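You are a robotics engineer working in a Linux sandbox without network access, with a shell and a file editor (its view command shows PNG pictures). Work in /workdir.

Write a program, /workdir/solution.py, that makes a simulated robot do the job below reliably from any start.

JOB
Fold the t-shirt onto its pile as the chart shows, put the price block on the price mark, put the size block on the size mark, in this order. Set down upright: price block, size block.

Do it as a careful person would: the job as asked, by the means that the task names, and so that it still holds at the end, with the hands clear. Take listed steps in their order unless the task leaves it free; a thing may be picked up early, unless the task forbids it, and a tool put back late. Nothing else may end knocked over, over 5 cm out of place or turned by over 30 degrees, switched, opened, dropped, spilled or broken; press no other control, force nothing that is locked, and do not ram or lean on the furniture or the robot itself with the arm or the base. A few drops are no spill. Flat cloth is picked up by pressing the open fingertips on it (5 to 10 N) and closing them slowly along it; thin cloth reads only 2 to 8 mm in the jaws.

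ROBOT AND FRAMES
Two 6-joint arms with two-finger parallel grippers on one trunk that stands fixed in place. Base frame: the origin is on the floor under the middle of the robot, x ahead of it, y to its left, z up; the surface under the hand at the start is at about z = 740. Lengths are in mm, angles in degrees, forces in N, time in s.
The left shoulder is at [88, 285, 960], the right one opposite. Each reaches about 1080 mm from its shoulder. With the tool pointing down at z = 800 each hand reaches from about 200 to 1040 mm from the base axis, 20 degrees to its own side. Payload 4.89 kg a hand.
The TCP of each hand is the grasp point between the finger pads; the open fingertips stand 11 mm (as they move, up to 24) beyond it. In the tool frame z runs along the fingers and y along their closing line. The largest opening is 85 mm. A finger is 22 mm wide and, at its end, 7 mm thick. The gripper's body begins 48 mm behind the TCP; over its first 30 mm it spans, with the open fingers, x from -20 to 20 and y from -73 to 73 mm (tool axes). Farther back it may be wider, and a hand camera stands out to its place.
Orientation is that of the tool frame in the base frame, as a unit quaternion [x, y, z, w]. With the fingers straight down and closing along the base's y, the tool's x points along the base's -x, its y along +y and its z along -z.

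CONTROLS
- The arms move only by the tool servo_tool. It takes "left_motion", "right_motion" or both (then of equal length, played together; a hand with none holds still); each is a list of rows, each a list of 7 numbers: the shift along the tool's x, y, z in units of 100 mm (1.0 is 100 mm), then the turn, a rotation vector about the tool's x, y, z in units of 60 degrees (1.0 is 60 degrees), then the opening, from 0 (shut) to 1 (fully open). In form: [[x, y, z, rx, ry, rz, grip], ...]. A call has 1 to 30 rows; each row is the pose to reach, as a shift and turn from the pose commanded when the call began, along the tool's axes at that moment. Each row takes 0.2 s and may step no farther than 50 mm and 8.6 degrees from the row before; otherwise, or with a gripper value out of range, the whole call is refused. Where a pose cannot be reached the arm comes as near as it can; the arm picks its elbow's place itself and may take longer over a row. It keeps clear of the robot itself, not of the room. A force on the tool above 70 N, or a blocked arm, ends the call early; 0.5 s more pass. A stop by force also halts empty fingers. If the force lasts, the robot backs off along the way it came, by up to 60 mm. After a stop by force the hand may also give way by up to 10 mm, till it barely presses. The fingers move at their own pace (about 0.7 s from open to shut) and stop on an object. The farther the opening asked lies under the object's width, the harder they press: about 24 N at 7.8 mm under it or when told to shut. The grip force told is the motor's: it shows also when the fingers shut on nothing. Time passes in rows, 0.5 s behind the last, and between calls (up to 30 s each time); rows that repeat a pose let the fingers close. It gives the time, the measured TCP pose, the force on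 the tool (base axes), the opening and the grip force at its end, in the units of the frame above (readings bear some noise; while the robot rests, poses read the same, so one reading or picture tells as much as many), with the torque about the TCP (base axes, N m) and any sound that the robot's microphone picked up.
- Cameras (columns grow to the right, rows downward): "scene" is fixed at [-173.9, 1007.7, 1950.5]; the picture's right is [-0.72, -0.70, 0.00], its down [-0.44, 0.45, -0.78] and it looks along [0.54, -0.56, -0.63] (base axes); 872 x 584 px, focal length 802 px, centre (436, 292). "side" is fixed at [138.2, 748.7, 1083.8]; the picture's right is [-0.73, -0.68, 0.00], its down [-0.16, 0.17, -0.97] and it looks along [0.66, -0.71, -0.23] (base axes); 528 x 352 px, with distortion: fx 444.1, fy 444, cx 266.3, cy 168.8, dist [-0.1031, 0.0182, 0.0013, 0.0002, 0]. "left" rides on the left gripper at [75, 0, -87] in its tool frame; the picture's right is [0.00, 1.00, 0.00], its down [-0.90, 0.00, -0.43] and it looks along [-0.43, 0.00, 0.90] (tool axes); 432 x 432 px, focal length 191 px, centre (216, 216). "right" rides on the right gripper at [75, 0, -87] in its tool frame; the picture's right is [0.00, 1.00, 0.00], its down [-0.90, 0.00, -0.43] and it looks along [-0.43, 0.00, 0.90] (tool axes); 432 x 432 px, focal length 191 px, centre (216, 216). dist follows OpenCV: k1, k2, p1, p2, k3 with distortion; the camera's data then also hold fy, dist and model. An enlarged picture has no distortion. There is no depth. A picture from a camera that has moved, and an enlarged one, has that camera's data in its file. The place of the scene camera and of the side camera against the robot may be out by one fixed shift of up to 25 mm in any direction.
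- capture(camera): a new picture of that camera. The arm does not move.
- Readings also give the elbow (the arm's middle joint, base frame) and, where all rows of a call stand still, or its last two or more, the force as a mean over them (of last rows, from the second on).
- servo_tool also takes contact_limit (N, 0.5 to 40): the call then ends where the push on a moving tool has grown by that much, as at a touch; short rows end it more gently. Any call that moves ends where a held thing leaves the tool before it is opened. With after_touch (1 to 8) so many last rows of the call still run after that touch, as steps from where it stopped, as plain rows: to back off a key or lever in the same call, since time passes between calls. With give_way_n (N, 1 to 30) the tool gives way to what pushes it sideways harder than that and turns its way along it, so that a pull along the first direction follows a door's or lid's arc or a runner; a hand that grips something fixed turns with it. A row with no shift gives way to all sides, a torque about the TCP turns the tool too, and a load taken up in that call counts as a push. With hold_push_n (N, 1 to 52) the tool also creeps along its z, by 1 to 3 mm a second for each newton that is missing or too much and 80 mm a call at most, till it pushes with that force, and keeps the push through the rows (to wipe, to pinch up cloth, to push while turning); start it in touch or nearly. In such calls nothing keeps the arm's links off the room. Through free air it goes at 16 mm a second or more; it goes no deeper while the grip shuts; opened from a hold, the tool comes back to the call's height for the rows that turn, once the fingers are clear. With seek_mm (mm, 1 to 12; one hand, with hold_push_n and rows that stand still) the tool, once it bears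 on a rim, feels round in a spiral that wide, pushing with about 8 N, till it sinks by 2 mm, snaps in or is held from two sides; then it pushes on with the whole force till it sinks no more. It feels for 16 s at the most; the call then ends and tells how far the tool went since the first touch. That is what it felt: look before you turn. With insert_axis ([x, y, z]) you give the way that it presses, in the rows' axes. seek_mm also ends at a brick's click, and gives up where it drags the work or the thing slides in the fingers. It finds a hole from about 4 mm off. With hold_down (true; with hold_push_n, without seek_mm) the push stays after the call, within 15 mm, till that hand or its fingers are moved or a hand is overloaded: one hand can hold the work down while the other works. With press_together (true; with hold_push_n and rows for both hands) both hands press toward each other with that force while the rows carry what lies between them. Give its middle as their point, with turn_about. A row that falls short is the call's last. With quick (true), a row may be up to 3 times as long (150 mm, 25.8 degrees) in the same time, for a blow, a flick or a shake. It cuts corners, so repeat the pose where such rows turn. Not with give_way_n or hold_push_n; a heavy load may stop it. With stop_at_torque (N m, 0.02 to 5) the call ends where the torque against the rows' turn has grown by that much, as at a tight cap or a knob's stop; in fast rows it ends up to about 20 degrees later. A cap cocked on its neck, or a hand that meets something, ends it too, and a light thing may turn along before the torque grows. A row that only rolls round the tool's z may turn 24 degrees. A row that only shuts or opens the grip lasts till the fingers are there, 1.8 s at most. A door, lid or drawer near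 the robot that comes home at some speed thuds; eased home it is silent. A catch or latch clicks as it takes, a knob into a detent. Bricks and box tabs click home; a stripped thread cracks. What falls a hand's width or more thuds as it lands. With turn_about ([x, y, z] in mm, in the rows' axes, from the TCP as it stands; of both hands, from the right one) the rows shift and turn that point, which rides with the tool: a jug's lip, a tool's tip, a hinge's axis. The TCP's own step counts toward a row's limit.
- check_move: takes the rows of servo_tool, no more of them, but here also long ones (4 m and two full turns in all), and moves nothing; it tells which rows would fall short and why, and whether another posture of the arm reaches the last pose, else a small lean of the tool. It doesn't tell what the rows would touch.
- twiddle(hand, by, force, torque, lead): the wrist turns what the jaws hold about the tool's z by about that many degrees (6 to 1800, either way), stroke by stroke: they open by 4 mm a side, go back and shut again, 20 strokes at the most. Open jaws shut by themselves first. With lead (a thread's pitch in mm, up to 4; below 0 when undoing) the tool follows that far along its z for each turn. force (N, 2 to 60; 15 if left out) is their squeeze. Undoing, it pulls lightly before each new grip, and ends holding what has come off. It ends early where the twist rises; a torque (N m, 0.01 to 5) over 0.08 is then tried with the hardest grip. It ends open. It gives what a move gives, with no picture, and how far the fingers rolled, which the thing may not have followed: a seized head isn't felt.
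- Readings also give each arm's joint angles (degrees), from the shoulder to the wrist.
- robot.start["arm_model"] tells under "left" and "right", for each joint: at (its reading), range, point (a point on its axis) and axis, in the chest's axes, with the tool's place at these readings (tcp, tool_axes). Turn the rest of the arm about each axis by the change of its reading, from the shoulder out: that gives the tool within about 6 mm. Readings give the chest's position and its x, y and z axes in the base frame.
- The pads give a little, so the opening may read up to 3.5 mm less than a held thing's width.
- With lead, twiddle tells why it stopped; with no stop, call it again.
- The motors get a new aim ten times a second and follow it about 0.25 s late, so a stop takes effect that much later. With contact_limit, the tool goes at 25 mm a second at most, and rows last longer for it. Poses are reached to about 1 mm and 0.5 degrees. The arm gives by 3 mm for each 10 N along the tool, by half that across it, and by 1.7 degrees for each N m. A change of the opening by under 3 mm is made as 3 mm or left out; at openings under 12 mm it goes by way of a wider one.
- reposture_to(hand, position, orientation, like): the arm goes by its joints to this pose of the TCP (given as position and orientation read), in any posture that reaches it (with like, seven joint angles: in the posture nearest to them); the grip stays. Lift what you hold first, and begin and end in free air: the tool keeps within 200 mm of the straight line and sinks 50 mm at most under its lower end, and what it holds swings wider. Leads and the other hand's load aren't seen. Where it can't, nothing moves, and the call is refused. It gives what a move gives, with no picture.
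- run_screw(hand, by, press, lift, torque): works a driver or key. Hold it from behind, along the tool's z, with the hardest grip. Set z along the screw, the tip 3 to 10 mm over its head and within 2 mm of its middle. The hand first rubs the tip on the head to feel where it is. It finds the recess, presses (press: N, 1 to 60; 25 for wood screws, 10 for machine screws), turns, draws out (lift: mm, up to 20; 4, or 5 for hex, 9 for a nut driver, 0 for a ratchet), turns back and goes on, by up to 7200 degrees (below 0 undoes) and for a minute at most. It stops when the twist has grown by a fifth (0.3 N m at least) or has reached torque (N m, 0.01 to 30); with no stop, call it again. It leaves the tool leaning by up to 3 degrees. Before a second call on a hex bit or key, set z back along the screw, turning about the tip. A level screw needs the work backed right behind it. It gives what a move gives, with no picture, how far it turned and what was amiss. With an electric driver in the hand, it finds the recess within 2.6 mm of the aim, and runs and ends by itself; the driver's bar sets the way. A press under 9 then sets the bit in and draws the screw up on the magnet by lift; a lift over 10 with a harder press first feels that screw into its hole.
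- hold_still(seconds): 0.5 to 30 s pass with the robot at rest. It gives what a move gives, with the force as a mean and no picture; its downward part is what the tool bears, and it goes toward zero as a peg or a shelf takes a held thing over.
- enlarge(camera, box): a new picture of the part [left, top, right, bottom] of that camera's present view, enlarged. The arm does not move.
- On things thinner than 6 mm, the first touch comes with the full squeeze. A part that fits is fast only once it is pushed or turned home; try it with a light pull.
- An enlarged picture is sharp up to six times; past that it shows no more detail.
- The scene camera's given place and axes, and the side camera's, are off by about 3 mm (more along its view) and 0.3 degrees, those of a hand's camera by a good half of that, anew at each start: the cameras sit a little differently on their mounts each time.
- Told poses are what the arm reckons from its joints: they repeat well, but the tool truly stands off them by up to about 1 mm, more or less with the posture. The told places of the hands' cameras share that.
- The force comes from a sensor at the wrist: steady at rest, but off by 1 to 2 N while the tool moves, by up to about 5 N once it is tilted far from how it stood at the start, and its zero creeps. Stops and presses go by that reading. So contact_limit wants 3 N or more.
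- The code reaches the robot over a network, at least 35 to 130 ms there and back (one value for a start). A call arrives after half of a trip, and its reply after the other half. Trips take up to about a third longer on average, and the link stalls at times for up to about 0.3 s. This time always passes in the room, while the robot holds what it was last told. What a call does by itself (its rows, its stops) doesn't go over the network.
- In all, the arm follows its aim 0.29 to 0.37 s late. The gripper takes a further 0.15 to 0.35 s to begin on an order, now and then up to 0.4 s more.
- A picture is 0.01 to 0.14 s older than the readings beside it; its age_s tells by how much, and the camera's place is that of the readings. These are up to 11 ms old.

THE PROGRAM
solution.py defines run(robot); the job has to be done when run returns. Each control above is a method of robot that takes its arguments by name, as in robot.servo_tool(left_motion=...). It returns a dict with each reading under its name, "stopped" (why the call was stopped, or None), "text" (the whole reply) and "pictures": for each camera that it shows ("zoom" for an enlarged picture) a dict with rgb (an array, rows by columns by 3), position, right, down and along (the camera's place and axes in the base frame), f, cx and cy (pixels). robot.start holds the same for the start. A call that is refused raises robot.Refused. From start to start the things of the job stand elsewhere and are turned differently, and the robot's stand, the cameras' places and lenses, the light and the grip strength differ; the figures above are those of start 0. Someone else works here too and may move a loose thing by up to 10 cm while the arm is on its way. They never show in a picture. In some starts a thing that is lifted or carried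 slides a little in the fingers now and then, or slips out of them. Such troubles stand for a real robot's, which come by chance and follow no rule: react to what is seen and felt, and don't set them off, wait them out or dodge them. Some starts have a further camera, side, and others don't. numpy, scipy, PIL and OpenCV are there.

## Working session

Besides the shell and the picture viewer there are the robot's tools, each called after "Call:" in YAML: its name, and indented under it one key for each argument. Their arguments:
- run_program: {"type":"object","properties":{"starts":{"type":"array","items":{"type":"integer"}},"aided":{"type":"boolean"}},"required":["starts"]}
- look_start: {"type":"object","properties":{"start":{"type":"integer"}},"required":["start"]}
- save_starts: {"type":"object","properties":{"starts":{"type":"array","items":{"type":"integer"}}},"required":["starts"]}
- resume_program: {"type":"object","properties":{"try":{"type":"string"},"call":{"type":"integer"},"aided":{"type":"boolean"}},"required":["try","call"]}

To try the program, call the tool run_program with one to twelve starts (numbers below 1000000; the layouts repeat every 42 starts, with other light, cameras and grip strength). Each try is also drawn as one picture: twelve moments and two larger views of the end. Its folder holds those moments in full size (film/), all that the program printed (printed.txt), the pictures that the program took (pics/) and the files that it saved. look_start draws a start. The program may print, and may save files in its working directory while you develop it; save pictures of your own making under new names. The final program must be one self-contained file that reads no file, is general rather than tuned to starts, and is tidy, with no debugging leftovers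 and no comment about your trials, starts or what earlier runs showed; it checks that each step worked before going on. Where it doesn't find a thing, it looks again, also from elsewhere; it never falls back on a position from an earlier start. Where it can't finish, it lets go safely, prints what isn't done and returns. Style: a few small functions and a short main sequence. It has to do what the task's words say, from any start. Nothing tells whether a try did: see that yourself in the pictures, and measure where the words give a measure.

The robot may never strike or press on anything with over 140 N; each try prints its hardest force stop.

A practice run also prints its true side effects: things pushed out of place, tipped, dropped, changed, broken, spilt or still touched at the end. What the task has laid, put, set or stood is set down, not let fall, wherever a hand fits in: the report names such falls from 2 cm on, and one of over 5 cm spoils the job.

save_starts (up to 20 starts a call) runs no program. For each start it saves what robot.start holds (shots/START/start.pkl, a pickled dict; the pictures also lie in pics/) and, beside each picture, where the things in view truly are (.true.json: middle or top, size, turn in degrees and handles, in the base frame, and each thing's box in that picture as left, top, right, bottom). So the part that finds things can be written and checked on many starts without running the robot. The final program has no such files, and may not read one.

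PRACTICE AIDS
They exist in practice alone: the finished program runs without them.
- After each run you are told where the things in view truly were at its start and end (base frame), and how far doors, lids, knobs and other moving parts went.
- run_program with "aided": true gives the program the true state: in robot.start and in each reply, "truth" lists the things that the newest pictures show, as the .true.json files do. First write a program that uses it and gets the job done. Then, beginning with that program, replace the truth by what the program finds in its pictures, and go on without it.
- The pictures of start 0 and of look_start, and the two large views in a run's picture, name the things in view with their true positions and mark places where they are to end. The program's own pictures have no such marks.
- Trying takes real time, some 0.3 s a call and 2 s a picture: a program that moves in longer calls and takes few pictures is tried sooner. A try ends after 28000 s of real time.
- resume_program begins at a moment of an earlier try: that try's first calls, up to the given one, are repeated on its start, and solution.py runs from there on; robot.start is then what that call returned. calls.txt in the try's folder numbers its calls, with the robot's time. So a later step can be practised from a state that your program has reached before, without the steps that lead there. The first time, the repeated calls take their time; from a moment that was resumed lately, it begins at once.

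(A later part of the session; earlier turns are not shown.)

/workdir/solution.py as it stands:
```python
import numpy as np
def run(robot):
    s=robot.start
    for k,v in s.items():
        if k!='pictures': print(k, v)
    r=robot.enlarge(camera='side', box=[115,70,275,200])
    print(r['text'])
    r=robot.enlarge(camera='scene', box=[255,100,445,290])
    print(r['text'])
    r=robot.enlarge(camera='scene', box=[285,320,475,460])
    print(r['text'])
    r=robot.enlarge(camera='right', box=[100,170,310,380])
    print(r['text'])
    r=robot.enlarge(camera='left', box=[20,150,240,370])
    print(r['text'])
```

View /workdir/dev/ov0.png

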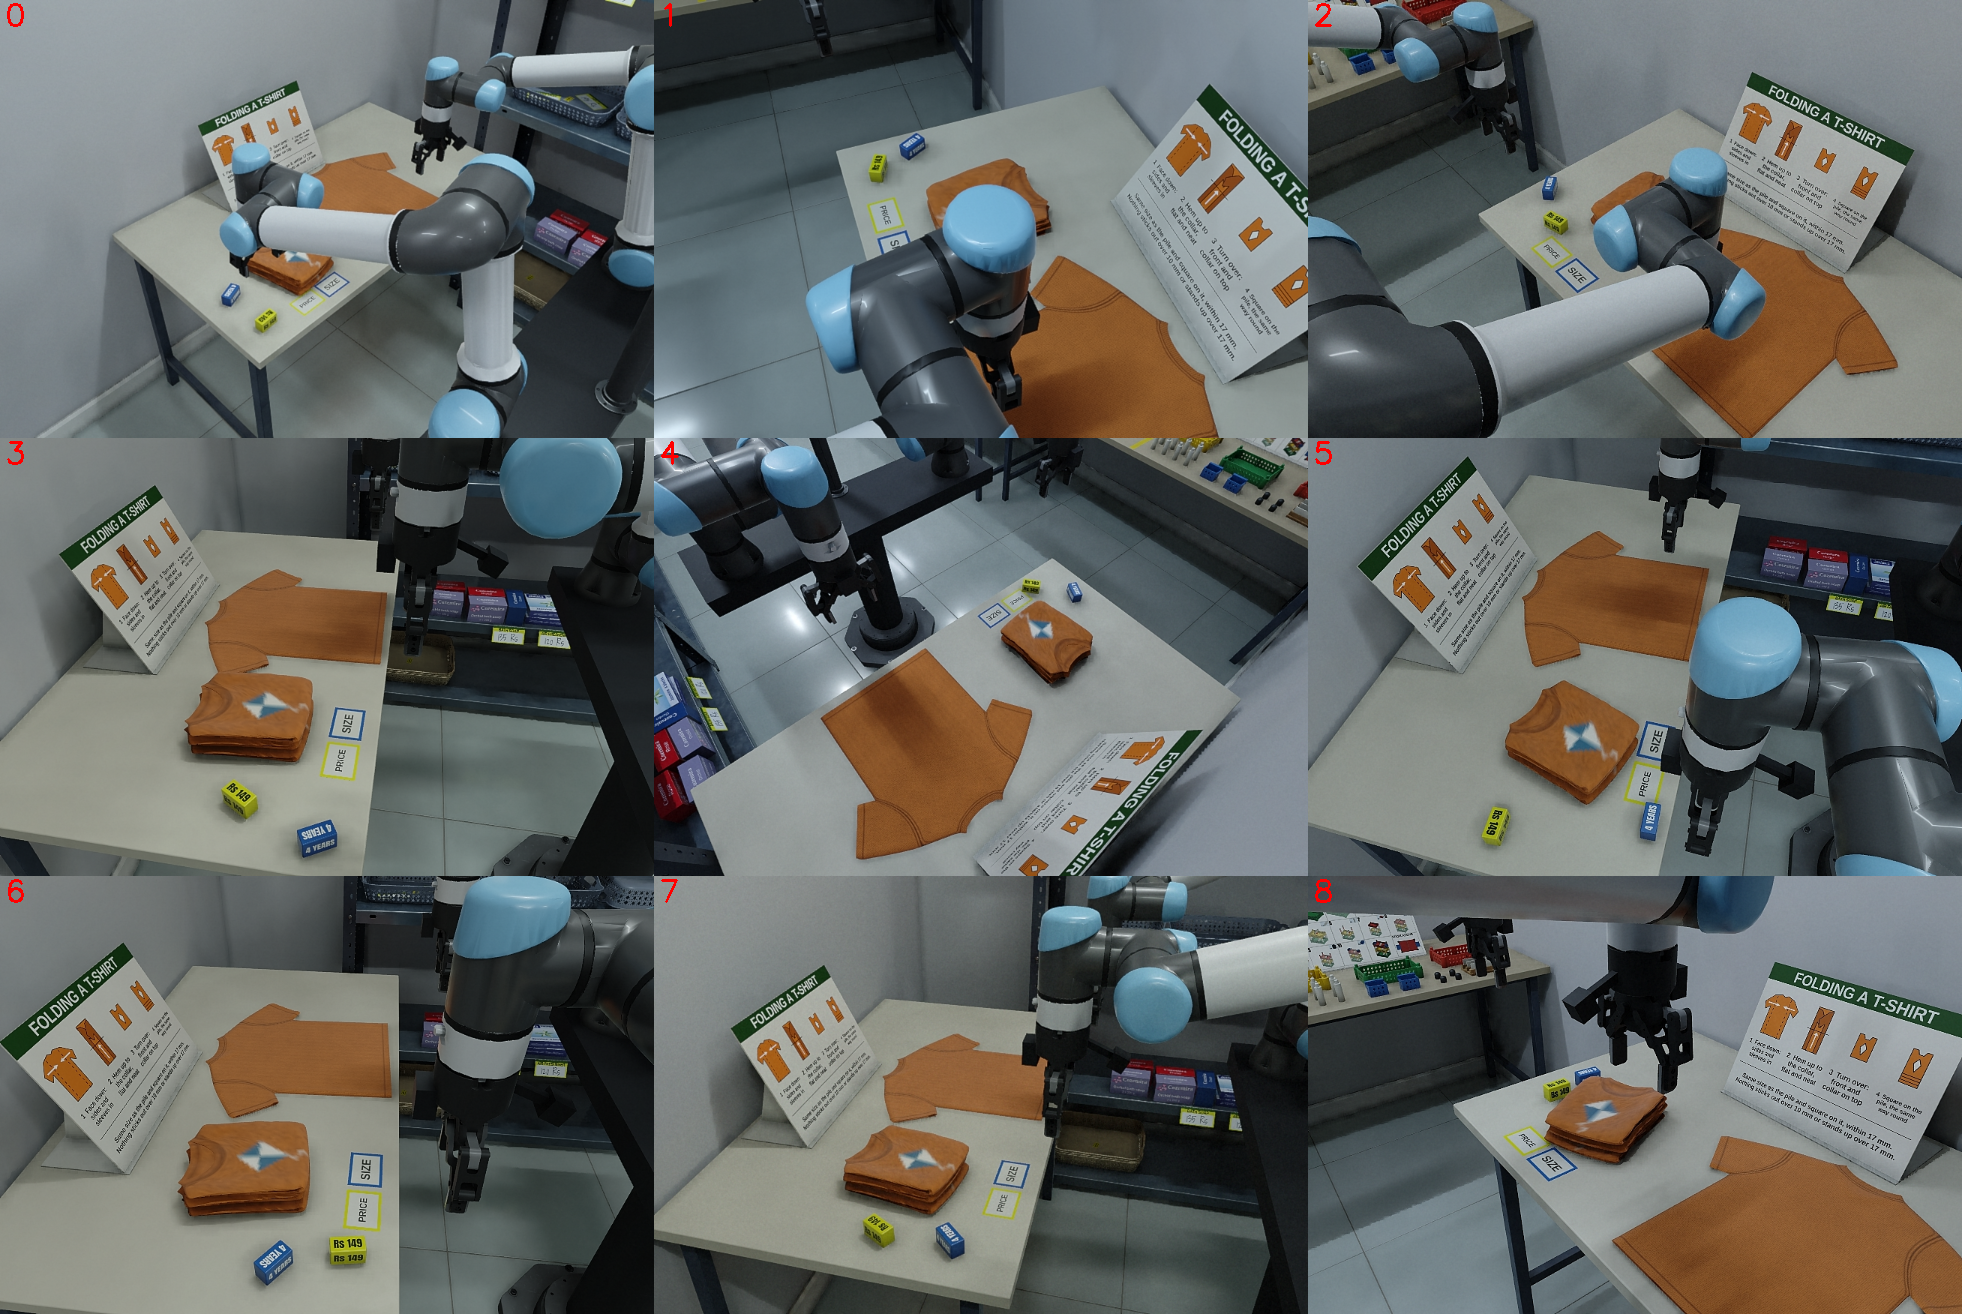

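View /workdir/dev/ov9.png

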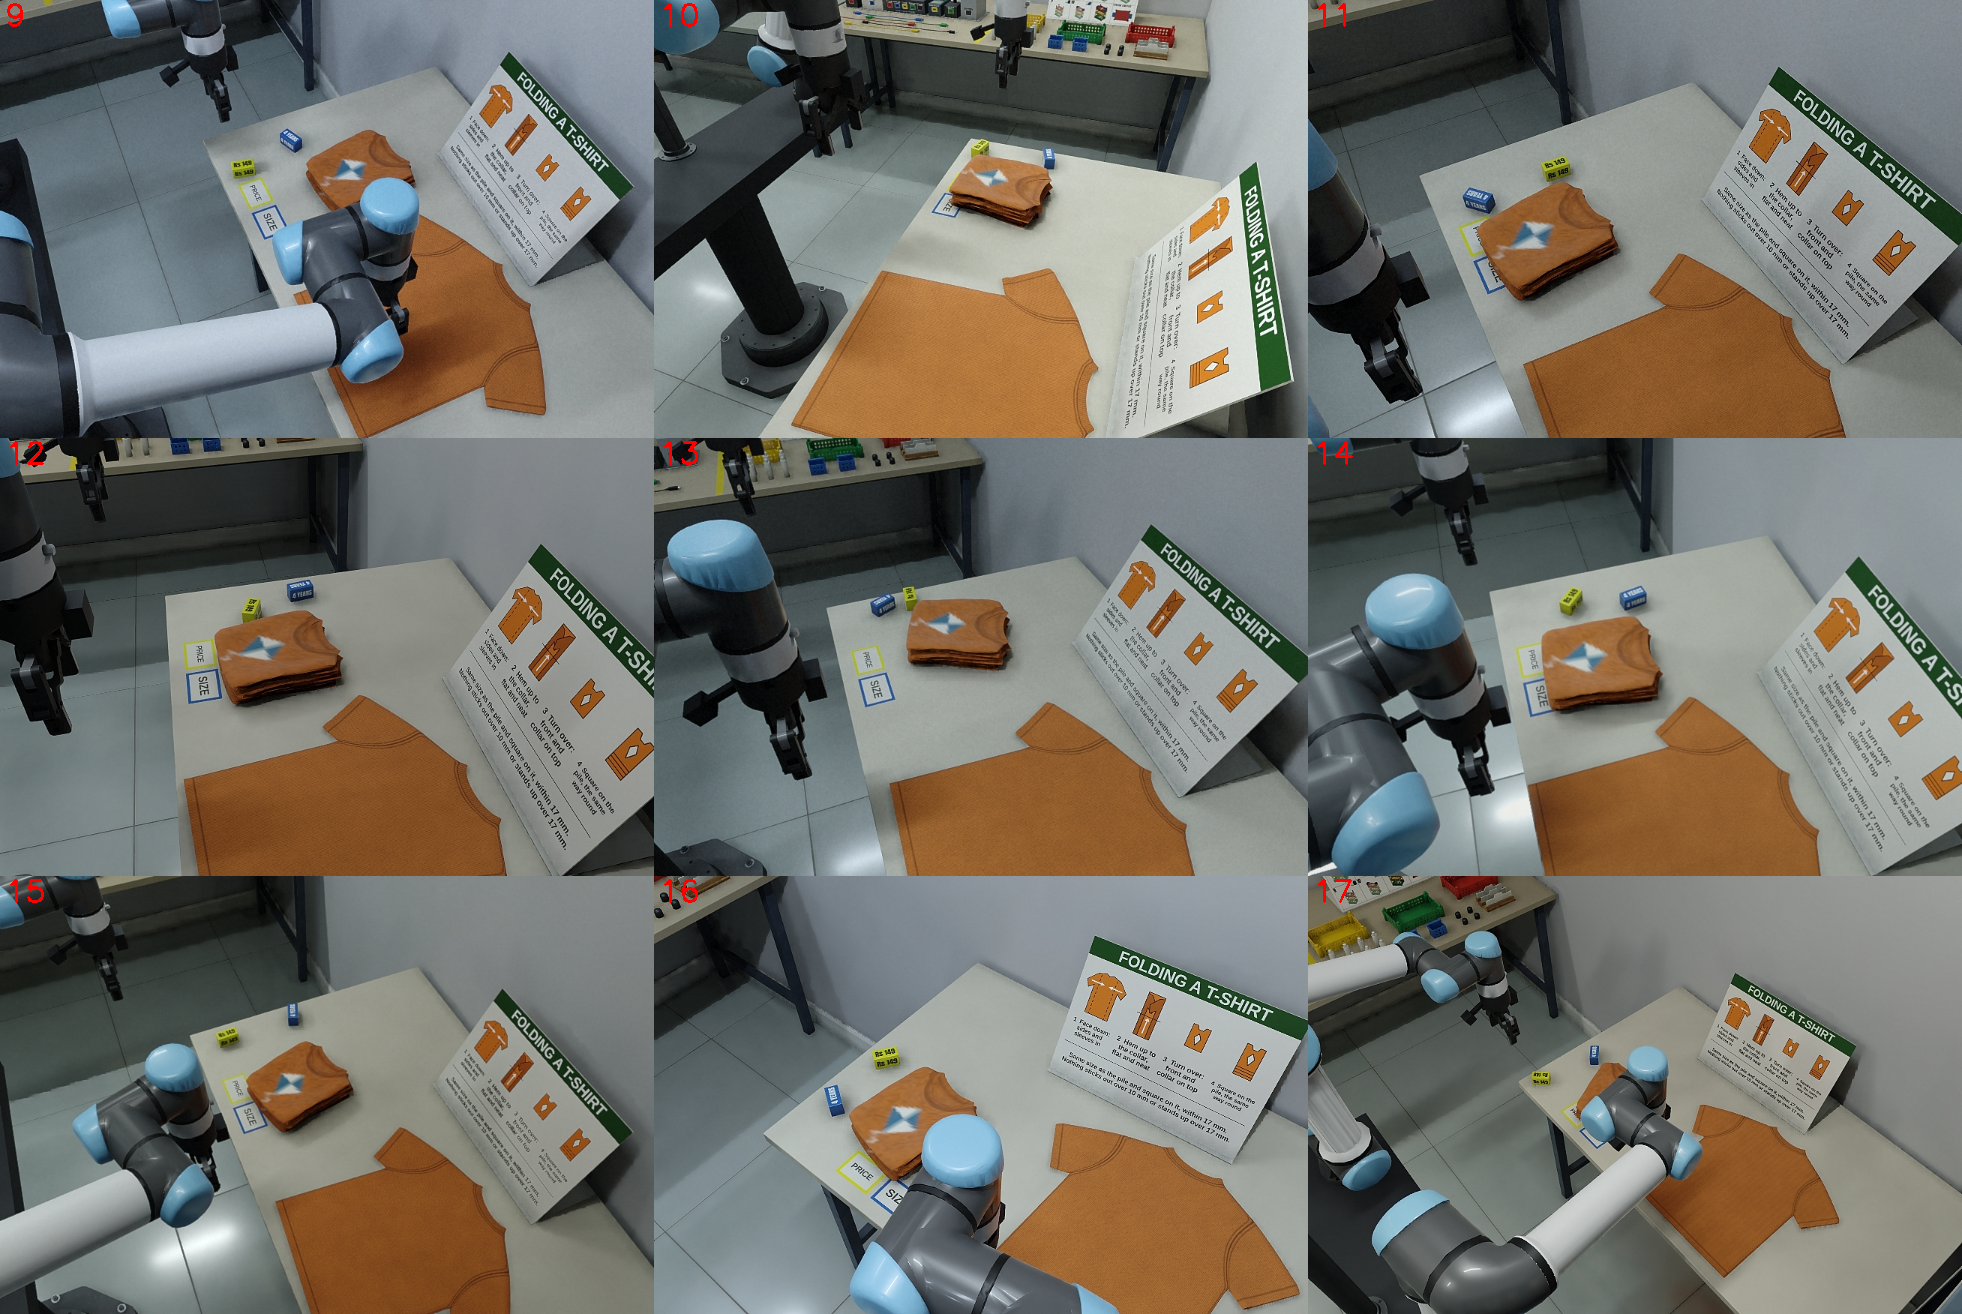

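View /workdir/dev/ov18.png

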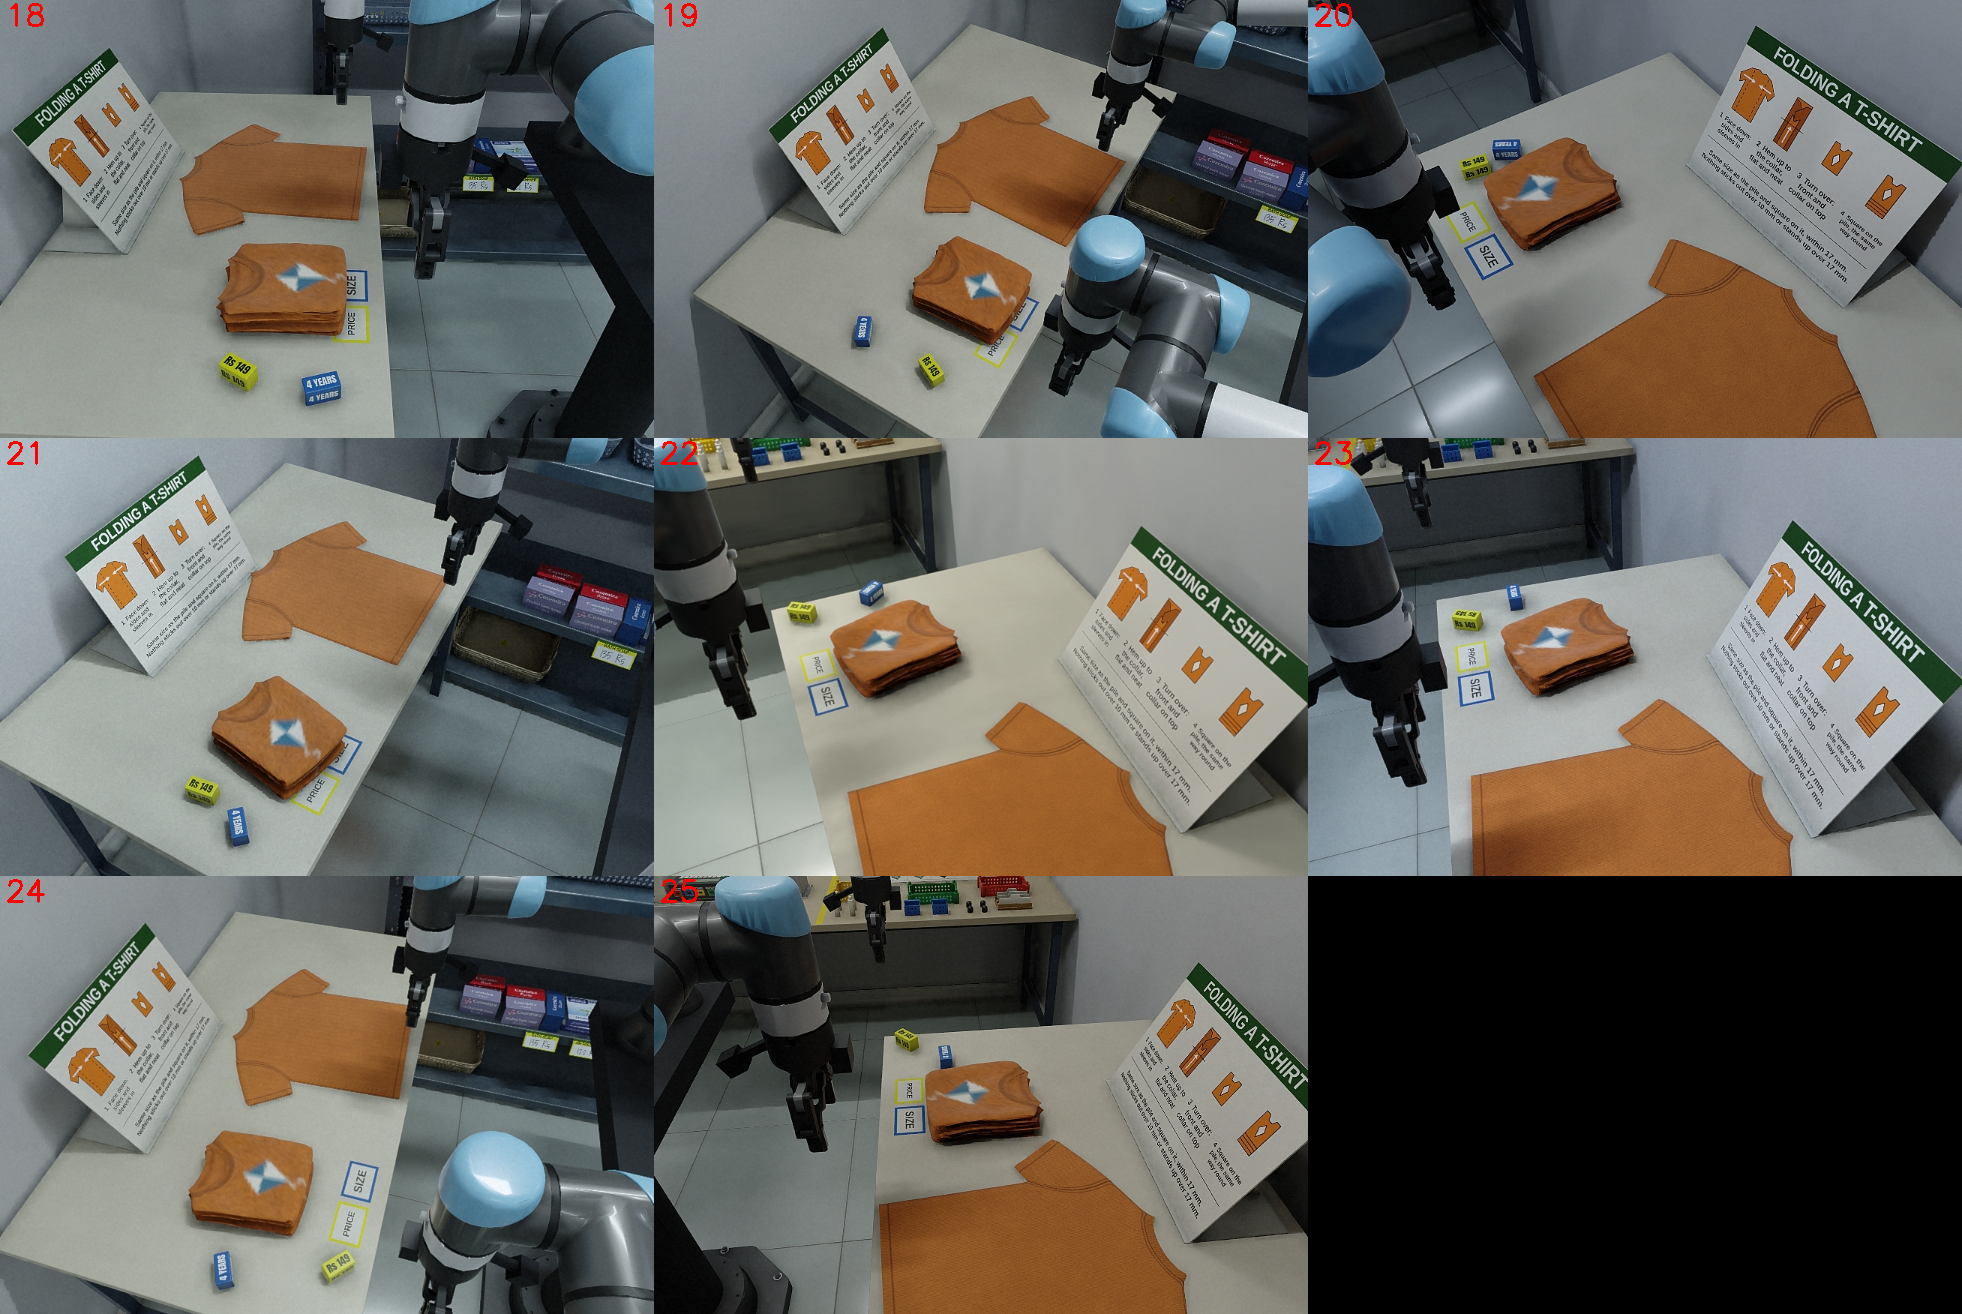

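```bash
cd /workdir; cat > dev/kin.py <<'E'
import pickle, numpy as np
from scipy.spatial.transform import Rotation as Ro
d=pickle.load(open('/workdir/shots/0/start.pkl','rb'))
AM=d['arm_model']
J=[0,1,3,4,5,6]
def fk(side,q,full=False):
    m=AM[side]; R=np.eye(3); t=np.zeros(3); pts=[];axs=[]
    for j,a in zip(J,q):
        p=np.array(m['point'][j]); ax=np.array(m['axis'][j]); ax=ax/np.linalg.norm(ax)
        pts.append(R@p+t+[0,0,960]); axs.append(R@ax)
        r=Ro.from_rotvec(ax*np.radians(a-m['at'][j])).as_matrix()
        t=R@(p-r@p)+t; R=R@r
    P=R@np.array(m['tcp'])+t+[0,0,960]; Rt=R@np.array(m['tool_axes']).T
    return (P,Rt,np.array(pts),np.array(axs)) if full else (P,Rt)
def ik(side,P,R,q=None,it=60):
    m=AM[side]
    q=np.array([m['at'][j] for j in J]) if q is None else np.array(q,float)
    lo=np.array([m['range'][j][0] for j in J]);hi=np.array([m['range'][j][1] for j in J])
    for _ in range(it):
        p,r,pts,axs=fk(side,q,True)
        e=np.r_[P-p,200*Ro.from_matrix(R@r.T).as_rotvec()]
        if np.linalg.norm(e)<0.3: break
        Jm=np.vstack([np.cross(axs,p-pts).T,200*axs.T])
        dq=np.degrees(np.linalg.solve(Jm.T@Jm+100*np.eye(6),Jm.T@e))
        dq*=min(1,15/np.abs(dq).max())
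        q=np.clip(q+dq,lo,hi)
    return q,np.linalg.norm(e)
def ori(yaw=0,tilt=0,tdir=0):
    R0=np.diag([-1.,1,-1])
    a=np.radians(tdir)
    return Ro.from_rotvec(np.radians(tilt)*np.array([np.sin(a),-np.cos(a),0])).as_matrix()@Ro.from_euler('z',yaw,degrees=True).as_matrix()@R0
if __name__=='__main__':
    for side,by in(('left',420),('right',-420)):
        for tilt in (0,15,30,45,60,75,90):
            out=[]
            for y in (200,100,0,-100,-200,-300,-400,-500,-600):
                lo,hi=300,1300
                for _ in range(9):
                    x=(lo+hi)/2
                    td=np.degrees(np.arctan2(y-by,x-60))
                    q,e=ik(side,np.array([x,y,755.]),ori(td,tilt,td))
                    if e<1: lo=x
                    else: hi=x
                out.append(int(lo))
            print(side,tilt,out)
E
python3 dev/kin.py
```

```text
left 0 [958, 928, 883, 825, 747, 641, 489, 300, 300]
left 15 [1020, 991, 952, 897, 825, 733, 606, 415, 300]
left 30 [1069, 1042, 1003, 952, 885, 800, 688, 530, 300]
left 45 [1098, 1073, 1034, 985, 923, 841, 735, 591, 356]
left 60 [1106, 1079, 1042, 993, 930, 850, 745, 604, 382]
left 75 [1089, 1061, 1024, 973, 909, 827, 717, 569, 319]
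left 90 [1046, 1018, 979, 926, 858, 770, 651, 479, 300]
right 0 [747, 825, 883, 928, 958, 977, 985, 981, 967]
right 15 [825, 897, 952, 991, 1020, 1038, 1046, 1042, 1028]
right 30 [885, 952, 1003, 1042, 1069, 1085, 1092, 1089, 1077]
right 45 [923, 985, 1036, 1073, 1098, 1114, 1122, 1118, 1106]
right 60 [930, 993, 1042, 1079, 1106, 1122, 1128, 1126, 1114]
right 75 [909, 973, 1024, 1061, 1089, 1104, 1110, 1108, 1096]
right 90 [858, 926, 979, 1018, 1046, 1063, 1071, 1067, 1053]
```

```bash
cd /workdir; cat > dev/lib.py <<'E'
import time
import numpy as np, cv2
from scipy.spatial.transform import Rotation as Ro
TABLE=740.
UP=np.array([0,0,1.])
def ori(yaw=0,tilt=0,tdir=None):
    a=np.radians(yaw if tdir is None else tdir)
    return Ro.from_rotvec(np.radians(tilt)*np.array([np.sin(a),-np.cos(a),0])).as_matrix()@Ro.from_euler('z',yaw,degrees=True).as_matrix()@np.diag([-1.,1,-1])
def ext(w): return 11+57*(np.sqrt(1-(w/114-.103)**2)-.766)
class Bot:
    def __init__(s,robot):
        s.r=robot; s.last=robot.start; s.P={};s.R={};s.w={}; s.truth=robot.start.get('truth'); s.n=0
        for h in('left','right'):
            s.sync(h); s.w[h]=min(85.,s.last[h+'_grip_width'])
            if s.last[h+'_finger_force']>1: s.w[h]=0.
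    def sync(s,h):
        s.P[h]=np.array(s.last[h+'_position'],float); s.R[h]=Ro.from_quat(s.last[h+'_orientation']).as_matrix()
    def rows(s,h,path):
        return [[*(s.R[h].T@(P-s.P[h])/100),*(Ro.from_matrix(s.R[h].T@R).as_rotvec(degrees=True)/60),float(np.clip(w/85,0,1))] for P,R,w in path]
    def play(s,paths,log='',**kw):
        n=max(len(p) for p in paths.values())
        paths={h:list(p)+[p[-1]]*(n-len(p)) for h,p in paths.items()}
        for i in range(0,n,30):
            t=time.time()
            r=s.last=s.r.servo_tool(**{h+'_motion':[[float(v) for v in row] for row in s.rows(h,p[i:i+30])] for h,p in paths.items()},**kw)
            s.n+=1
            if r.get('truth'): s.truth=r['truth']
            for h,p in paths.items():
                s.P[h],s.R[h],s.w[h]=p[i:i+30][-1]
                err=np.array(r[h+'_position'])-s.P[h]
                print(f"[{s.n}] {log} t={r['clock']:.1f} {h[0]} {r[h+'_position']} err {err.round(1)} F {r[h+'_contact_force']} w {r[h+'_grip_width']} f {r[h+'_finger_force']} {r['stopped'] or ''} real {time.time()-t:.1f}")
                if r['stopped'] or kw.get('hold_push_n') or np.linalg.norm(err)>4: s.sync(h)
            if r['stopped']: break
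        return r
    def line(s,a,b,step=40,turn=7.5,n=None):
        rv=Ro.from_matrix(b[1]@a[1].T).as_rotvec()
        n=n or s.count(a,b,step,turn)
        return [(a[0]+(b[0]-a[0])*t,Ro.from_rotvec(rv*t).as_matrix()@a[1],a[2]+(b[2]-a[2])*t) for t in np.arange(1,n+1)/n]
    def count(s,a,b,step,turn):
        return int(max(1,np.ceil(np.linalg.norm(b[0]-a[0])/step),np.ceil(np.degrees(Ro.from_matrix(b[1]@a[1].T).magnitude())/turn)))
    def pose(s,h): return s.P[h],s.R[h],s.w[h]
    def go(s,ways,step=40,turn=7.5,log='',**kw):
        "ways: hand -> list of (P,R,w), None keeps"
        cur={h:s.pose(h) for h in ways}; paths={h:[] for h in ways}
        for k in range(max(len(w) for w in ways.values())):
            nxt={h:tuple(c if v is None else (np.array(v,float) if i<2 else v) for i,(c,v) in enumerate(zip(cur[h],w[min(k,len(w)-1)]))) for h,w in ways.items()}
            n=max(s.count(cur[h],nxt[h],step,turn) for h in ways)
            for h in ways: paths[h]+=s.line(cur[h],nxt[h],n=n)
            cur=nxt
        return s.play(paths,log=log,**kw)
    def tip(s,h): return np.array(s.last[h+'_position'])+s.R[h][:,2]*ext(s.last[h+'_grip_width'])
def tcp(tip,R,w=0):
    "TCP that puts the lowest fingertip corner at tip's height and the fingertips' middle over tip"
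    return np.array(tip,float)-R[:,2]*ext(w)+UP*(11*abs(R[2,0])+(w/2+7)*abs(R[2,1]))
def project(pic,X):
    d=np.asarray(X,float)-pic['position']
    z=d@np.array(pic['along'])
    return np.stack([pic['cx']+pic['f']*(d@np.array(pic['right']))/z,pic['cy']+pic['f']*(d@np.array(pic['down']))/z],-1)
def zoom(b,cam,X,rad):
    pic=b.pics[cam]
    pts=project(pic,np.array(X)+rad*np.array([[1,1,0],[1,-1,0],[-1,1,0],[-1,-1,0],[0,0,.7]]))
    H,W=pic['rgb'].shape[:2]
    lo=np.maximum(pts.min(0),0);hi=np.minimum(pts.max(0),[W,H])
    r=b.r.enlarge(camera=cam,box=[int(lo[0]),int(lo[1]),int(hi[0]),int(hi[1])]); b.n+=1
    return r['pictures']['zoom']
def thing(b,name): return [t for t in b.truth if t['name']==name][0]
E
cat > dev/e1.py <<'E'
def run(robot):
    b=Bot(robot); b.pics=robot.start['pictures']
    sh=thing(b,'orange t-shirt'); c=np.array(sh['own_corners'])
    hem=(c[0]+c[1])/2; u=np.array(sh['neck'])-hem; u[2]=0; u/=np.linalg.norm(u); v=np.cross(UP,u)
    S=lambda a,s,z=0: np.array([*(hem+a*u+s*v)[:2],TABLE+z])
    R=ori(0)
    r=b.go({'right':[(tcp(S(150,140,60),R,40),R,40)]})
    print(r['text']); print(list(r['pictures']))
    r=b.go({'right':[(tcp(S(150,140,10),R,40),R,40)]})
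    r=b.go({'right':[(tcp(S(150,140,-5),R,40),R,40)]},step=3,contact_limit=4)
    print(r['text'])
    zoom(b,'side',S(150,140),120)
    P=b.P['right']
    r=b.play({'right':[(P,R,w) for w in [40,40,40,36,32,28,24,20,16,12,8,4,0,0,0]]},hold_push_n=7)
    print(r['text'])
    zoom(b,'side',S(150,140),120)
    r=b.go({'right':[(tcp(S(150,130,40),R),R,0)]},step=10)
    zoom(b,'side',S(150,140),200)
    r=b.go({'right':[(tcp(S(150,100,60),R),R,0),(tcp(S(150,60,40),R),R,0),(tcp(S(150,40,15),R),R,0)]},step=10)
    zoom(b,'side',S(150,140),200)
    r=b.go({'right':[(None,None,30),(None,None,30),(None,None,30),(tcp(S(150,40,150),R),R,30)]},step=20)
    zoom(b,'side',S(150,140),200)
    print(r['text'])
E
cat > dev/mk.sh <<'E'
#!/bin/bash
cd /workdir/dev; cat lib.py "$@" > ../solution.py
E
chmod +x dev/mk.sh; dev/mk.sh e1.py
```

```text
(no output)
```

Call:
run_program:
  starts: [3]
  aided: true

```text
start 3: the program ran to its end; ended at 23 s after 12 calls; force stops 0; side effects: none; picture: runs/004_start3/film.png
truly, at the start (base frame, mm): orange t-shirt middle [835.0, -262.0, 742.0], its own corners (two of the hem, then the upper outer ends) [[608.0, -434.0, 742.0], [600.0, -101.0, 742.0], [944.0, -7.0, 743.0], [956.0, -512.0, 743.0]], the middle of its top edge [1038.0, -257.0, 742.0], 100% lying open; price block middle [794.0, 312.0, 757.0], turned 150.0 degrees; price mark top [647.0, 190.0, 740.0], turned -90.0 degrees; size block middle [657.0, 362.0, 757.0], turned 30.0 degrees; size mark top [647.0, 95.0, 740.0], turned -90.0 degrees; folded orange t-shirt middle [827.0, 129.0, 792.0], turned -86.0 degrees; folded orange t-shirt middle [840.0, 131.0, 771.0], turned -85.0 degrees; folded orange t-shirt middle [834.0, 134.0, 750.0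], turned -88.0 degrees
truly, at the end (base frame, mm): orange t-shirt middle [827.0, -264.0, 744.0], its own corners (two of the hem, then the upper outer ends) [[600.0, -411.0, 742.0], [667.0, -112.0, 742.0], [874.0, -48.0, 741.0], [944.0, -500.0, 742.0]], the middle of its top edge [1030.0, -246.0, 742.0], 89% lying open; price block middle [794.0, 312.0, 757.0], turned 150.0 degrees; price mark top [647.0, 190.0, 740.0], turned -90.0 degrees; size block middle [657.0, 362.0, 757.0], turned 30.0 degrees; size mark top [647.0, 95.0, 740.0], turned -90.0 degrees; folded orange t-shirt middle [827.0, 129.0, 792.0], turned -86.0 degrees; folded orange t-shirt middle [840.0, 131.0, 771.0], turned -85.0 degrees; folded orange t-shirt middle [834.0, 134.0, 750.0], turned -88.0 degrees; folding chart middle [1169.0, -196.0, 879.0], turned -90.0 degrees
, 0.01]
right_grip_width: 40.3
right_finger_force: 0.4
right_joint angles: [13.0, 49.2, 0.0, 76.8, 126.2, 90.1, 13.1]
right_elbow: [372.1, -341.0, 1238.1]
right joints allow a turn about the tool's z of: [160.0, -180.0]
chest position: [0.1, -0.1, 960.1]
chest axes: [[1.0, 0.0, 0.0], [0.0, 1.0, 0.0], [0.0, 0.0, 1.0]]
stopped in row 5 (right hand): the force on the tool changed by as much as was asked; the commanded pose now lies on the row's line, as far along as the tool got
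[5]  t=14.3 r [751.2, -123.4, 766.4] err [0.9 0.1 1.5] F [0.7, -1.1, 5.6] w 3.3 f 15.5  real 74.9
clock: 14.3
left_position: [547.1, 232.9, 1062.8]
left_orientation: [0.0, 1.0, 0.0, 0.0]
left_contact_force: [-0.7, 0.3, -0.3]
left_mean force: [-0.41, 0.3, -0.25]
left_moment: [-0.04, -0.07, -0.01]
left_grip_width: 85.1
left_finger_force: 0.2
left_joint angles: [6.1, 2.8, 0.0, 99.0, 101.8, 90.0, 6.1]
left_elbow: [79.9, 411.1, 1385.1]
right_position: [751.2, -123.4, 766.4]
right_orientation: [0.0, 1.0, -0.002, 0.001]
right_contact_force: [0.7, -1.1, 5.6]
right_mean force: [0.26, -0.94, 7.02]
right_moment: [-0.1, -0.02, 0.02]
right_grip_width: 3.3
right_finger_force: 15.5
right_joint angles: [13.0, 49.3, 0.0, 76.5, 125.9, 90.2, 13.0]
right_elbow: [371.8, -341.0, 1237.0]
right joints allow a turn about the tool's z of: [160.0, -180.0]
chest position: [0.0, -0.1, 960.1]
chest axes: [[1.0, 0.0, 0.0001], [0.0, 1.0, 0.0], [-0.0001, 0.0, 1.0]]
[7]  t=15.9 r [750.8, -134.7, 800.7] err [-0.  -0.8 -3.3] F [-0.1, 0.2, -1.1] w 3.3 f 15.7  real 8.3
[9]  t=19.3 r [753.2, -223.8, 775.7] err [ 0.2  0.1 -3.3] F [0.0, 0.3, 0.7] w 3.3 f 15.0  real 18.6
[11]  t=22.5 r [753.7, -224.7, 909.9] err [ 0.7 -0.8 -4.1] F [-0.1, -0.2, -0.2] w 30.3 f 0.1  real 14.6
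clock: 22.5
left_position: [547.2, 232.9, 1062.7]
left_orientation: [0.0, 1.0, 0.0, 0.0]
left_contact_force: [-0.4, 0.2, 0.0]
left_moment: [-0.03, -0.04, 0.0]
left_grip_width: 85.1
left_finger_force: 0.1
left_joint angles: [6.1, 2.8, 0.0, 99.0, 101.8, 90.0, 6.1]
left_elbow: [79.9, 411.1, 1385.1]
right_position: [753.7, -224.7, 909.9]
right_orientation: [-0.001, 1.0, 0.004, -0.005]
right_contact_force: [-0.1, -0.2, -0.2]
right_moment: [0.01, 0.02, -0.02]
right_grip_width: 30.3
right_finger_force: 0.1
right_joint angles: [4.9, 35.8, 0.0, 77.0, 112.3, 89.6, 4.8]
right_elbow: [306.8, -392.0, 1305.0]
right joints allow a turn about the tool's z of: [170.0, -180.0]
chest position: [0.0, -0.1, 960.1]
chest axes: [[1.0, 0.0, 0.0], [0.0, 1.0, 0.0], [0.0, 0.0, 1.0]]
```

```bash
cd /workdir; d=$(ls -d runs/* | tail -1); cat $d/printed.txt; ls $d/pics
```

```text
[1]  t=2.1 r [750.7, -123.5, 821.8] err [ 0.1  0.4 -0.8] F [0.0, -0.3, -0.1] w 40.3 f 0.0  real 1.5
clock: 2.1
left_position: [547.3, 232.9, 1062.6]
left_orientation: [0.0, 1.0, 0.0, 0.0]
left_contact_force: [-0.6, 0.6, 0.0]
left_moment: [-0.08, -0.08, 0.0]
left_grip_width: 85.1
left_finger_force: 0.0
left_joint angles: [6.1, 2.8, 0.0, 99.0, 101.8, 90.0, 6.1]
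left_elbow: [79.9, 411.1, 1385.1]
right_position: [750.7, -123.5, 821.8]
right_orientation: [0.001, 1.0, 0.0, 0.0]
right_contact_force: [0.0, -0.3, -0.1]
right_moment: [0.06, -0.02, 0.0]
right_grip_width: 40.3
right_finger_force: 0.0
right_joint angles: [13.0, 45.0, 0.0, 75.2, 120.2, 90.0, 13.0]
right_elbow: [351.0, -346.1, 1261.0]
right joints allow a turn about the tool's z of: [160.0, -180.0]
chest position: [0.2, -0.1, 960.1]
chest axes: [[1.0, 0.0001, -0.0001], [-0.0001, 1.0, 0.0], [0.0001, 0.0, 1.0]]
[]
[2]  t=3.3 r [750.6, -123.7, 772.3] err [ 0.   0.2 -0.3] F [-0.4, 0.1, 0.0] w 40.3 f 0.0  real 1.1
[3]  t=5.0 r [750.3, -123.5, 764.9] err [-0.3  0.4  7.3] F [0.0, -0.3, 1.7] w 40.3 f 0.4 stopped in row 5 (right hand): the force on the tool changed by as much as was asked; the commanded pose now lies on the row's line, as far along as the tool got real 9.1
clock: 5.0
left_position: [547.2, 232.9, 1062.7]
left_orientation: [0.0, 1.0, 0.0, 0.0]
left_contact_force: [-0.6, 0.6, -0.6]
left_moment: [-0.09, -0.07, 0.01]
left_grip_width: 85.1
left_finger_force: 0.0
left_joint angles: [6.1, 2.8, 0.0, 99.0, 101.8, 90.0, 6.1]
left_elbow: [79.9, 411.1, 1385.1]
right_position: [750.3, -123.5, 764.9]
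right_orientation: [0.001, 1.0, 0.0, 0.002]
right_contact_force: [0.0, -0.3, 1.7]
right_moment: [0.01, -0.01, 0.01]
right_grip_width: 40.3
right_finger_force: 0.4
right_joint angles: [13.0, 49.2, 0.0, 76.8, 126.2, 90.1, 13.1]
right_elbow: [372.1, -341.0, 1238.1]
right joints allow a turn about the tool's z of: [160.0, -180.0]
chest position: [0.1, -0.1, 960.1]
chest axes: [[1.0, 0.0, 0.0], [0.0, 1.0, 0.0], [0.0, 0.0, 1.0]]
stopped in row 5 (right hand): the force on the tool changed by as much as was asked; the commanded pose now lies on the row's line, as far along as the tool got
[5]  t=14.3 r [751.2, -123.4, 766.4] err [0.9 0.1 1.5] F [0.7, -1.1, 5.6] w 3.3 f 15.5  real 74.9
clock: 14.3
left_position: [547.1, 232.9, 1062.8]
left_orientation: [0.0, 1.0, 0.0, 0.0]
left_contact_force: [-0.7, 0.3, -0.3]
left_mean force: [-0.41, 0.3, -0.25]
left_moment: [-0.04, -0.07, -0.01]
left_grip_width: 85.1
left_finger_force: 0.2
left_joint angles: [6.1, 2.8, 0.0, 99.0, 101.8, 90.0, 6.1]
left_elbow: [79.9, 411.1, 1385.1]
right_position: [751.2, -123.4, 766.4]
right_orientation: [0.0, 1.0, -0.002, 0.001]
right_contact_force: [0.7, -1.1, 5.6]
right_mean force: [0.26, -0.94, 7.02]
right_moment: [-0.1, -0.02, 0.02]
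right_grip_width: 3.3
right_finger_force: 15.5
right_joint angles: [13.0, 49.3, 0.0, 76.5, 125.9, 90.2, 13.0]
right_elbow: [371.8, -341.0, 1237.0]
right joints allow a turn about the tool's z of: [160.0, -180.0]
chest position: [0.0, -0.1, 960.1]
chest axes: [[1.0, 0.0, 0.0001], [0.0, 1.0, 0.0], [-0.0001, 0.0, 1.0]]
[7]  t=15.9 r [750.8, -134.7, 800.7] err [-0.  -0.8 -3.3] F [-0.1, 0.2, -1.1] w 3.3 f 15.7  real 8.3
[9]  t=19.3 r [753.2, -223.8, 775.7] err [ 0.2  0.1 -3.3] F [0.0, 0.3, 0.7] w 3.3 f 15.0  real 18.6
[11]  t=22.5 r [753.7, -224.7, 909.9] err [ 0.7 -0.8 -4.1] F [-0.1, -0.2, -0.2] w 30.3 f 0.1  real 14.6
clock: 22.5
left_position: [547.2, 232.9, 1062.7]
left_orientation: [0.0, 1.0, 0.0, 0.0]
left_contact_force: [-0.4, 0.2, 0.0]
left_moment: [-0.03, -0.04, 0.0]
left_grip_width: 85.1
left_finger_force: 0.1
left_joint angles: [6.1, 2.8, 0.0, 99.0, 101.8, 90.0, 6.1]
left_elbow: [79.9, 411.1, 1385.1]
right_position: [753.7, -224.7, 909.9]
right_orientation: [-0.001, 1.0, 0.004, -0.005]
right_contact_force: [-0.1, -0.2, -0.2]
right_moment: [0.01, 0.02, -0.02]
right_grip_width: 30.3
right_finger_force: 0.1
right_joint angles: [4.9, 35.8, 0.0, 77.0, 112.3, 89.6, 4.8]
right_elbow: [306.8, -392.0, 1305.0]
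right joints allow a turn about the tool's z of: [170.0, -180.0]
chest position: [0.0, -0.1, 960.1]
chest axes: [[1.0, 0.0, 0.0], [0.0, 1.0, 0.0], [0.0, 0.0, 1.0]]
000_left.json
000_left.png
000_right.json
000_right.png
000_scene.json
000_scene.png
000_side.json
000_side.png
004_zoom.json
004_zoom.png
007_zoom.json
007_zoom.png
009_zoom.json
009_zoom.png
011_zoom.json
011_zoom.png
014_zoom.json
014_zoom.png
```

```bash
cd /workdir; cat > dev/sheet.py <<'E'
import sys,glob,cv2,numpy as np,os
d=sys.argv[1]; pat=sys.argv[2] if len(sys.argv)>2 else 'zoom'
fs=sorted(f for f in glob.glob(f'{d}/pics/*.png') if pat in os.path.basename(f))
if len(sys.argv)>3: fs=eval('fs'+sys.argv[3])
W,H=(530,400)
cols=3 if len(fs)>4 else 2
if len(fs)>9: cols=4; W,H=440,340
ims=[]
for f in fs:
    im=cv2.imread(f); k=min(W/im.shape[1],H/im.shape[0]); im=cv2.resize(im,None,fx=k,fy=k,interpolation=cv2.INTER_AREA)
    im=(255*(im/255.)**0.8).astype(np.uint8)
    c=np.zeros((H,W,3),np.uint8); c[:im.shape[0],:im.shape[1]]=im[:H,:W]
    cv2.putText(c,os.path.basename(f)[:-4],(4,16),0,.55,(0,255,255),2); ims.append(c)
while len(ims)%cols: ims.append(ims[0]*0)
cv2.imwrite('/workdir/dev/sheet.png',np.vstack([np.hstack(ims[i:i+cols]) for i in range(0,len(ims),cols)]))
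E
python3 dev/sheet.py runs/004_start3; which gcc g++ cc clang tcc rustc go as ld; python3 -c "
import pkgutil; print([m.name for m in pkgutil.iter_modules() if 'site-packages' in str(m.module_finder)])"; lscpu | head -20
```

```text
['OpenGL', 'PIL', 'absl', 'etils', 'fsspec', 'glfw', 'importlib_resources', 'mujoco', 'numpy', 'scipy', 'typing_extensions', 'zipp']which: no gcc in (/usr/local/sbin:/usr/local/bin:/usr/sbin:/usr/bin:/sbin:/bin)
which: no g++ in (/usr/local/sbin:/usr/local/bin:/usr/sbin:/usr/bin:/sbin:/bin)
which: no cc in (/usr/local/sbin:/usr/local/bin:/usr/sbin:/usr/bin:/sbin:/bin)
which: no clang in (/usr/local/sbin:/usr/local/bin:/usr/sbin:/usr/bin:/sbin:/bin)
which: no tcc in (/usr/local/sbin:/usr/local/bin:/usr/sbin:/usr/bin:/sbin:/bin)
which: no rustc in (/usr/local/sbin:/usr/local/bin:/usr/sbin:/usr/bin:/sbin:/bin)
which: no go in (/usr/local/sbin:/usr/local/bin:/usr/sbin:/usr/bin:/sbin:/bin)
which: no as in (/usr/local/sbin:/usr/local/bin:/usr/sbin:/usr/bin:/sbin:/bin)
which: no ld in (/usr/local/sbin:/usr/local/bin:/usr/sbin:/usr/bin:/sbin:/bin)
bash: lscpu: command not found
```

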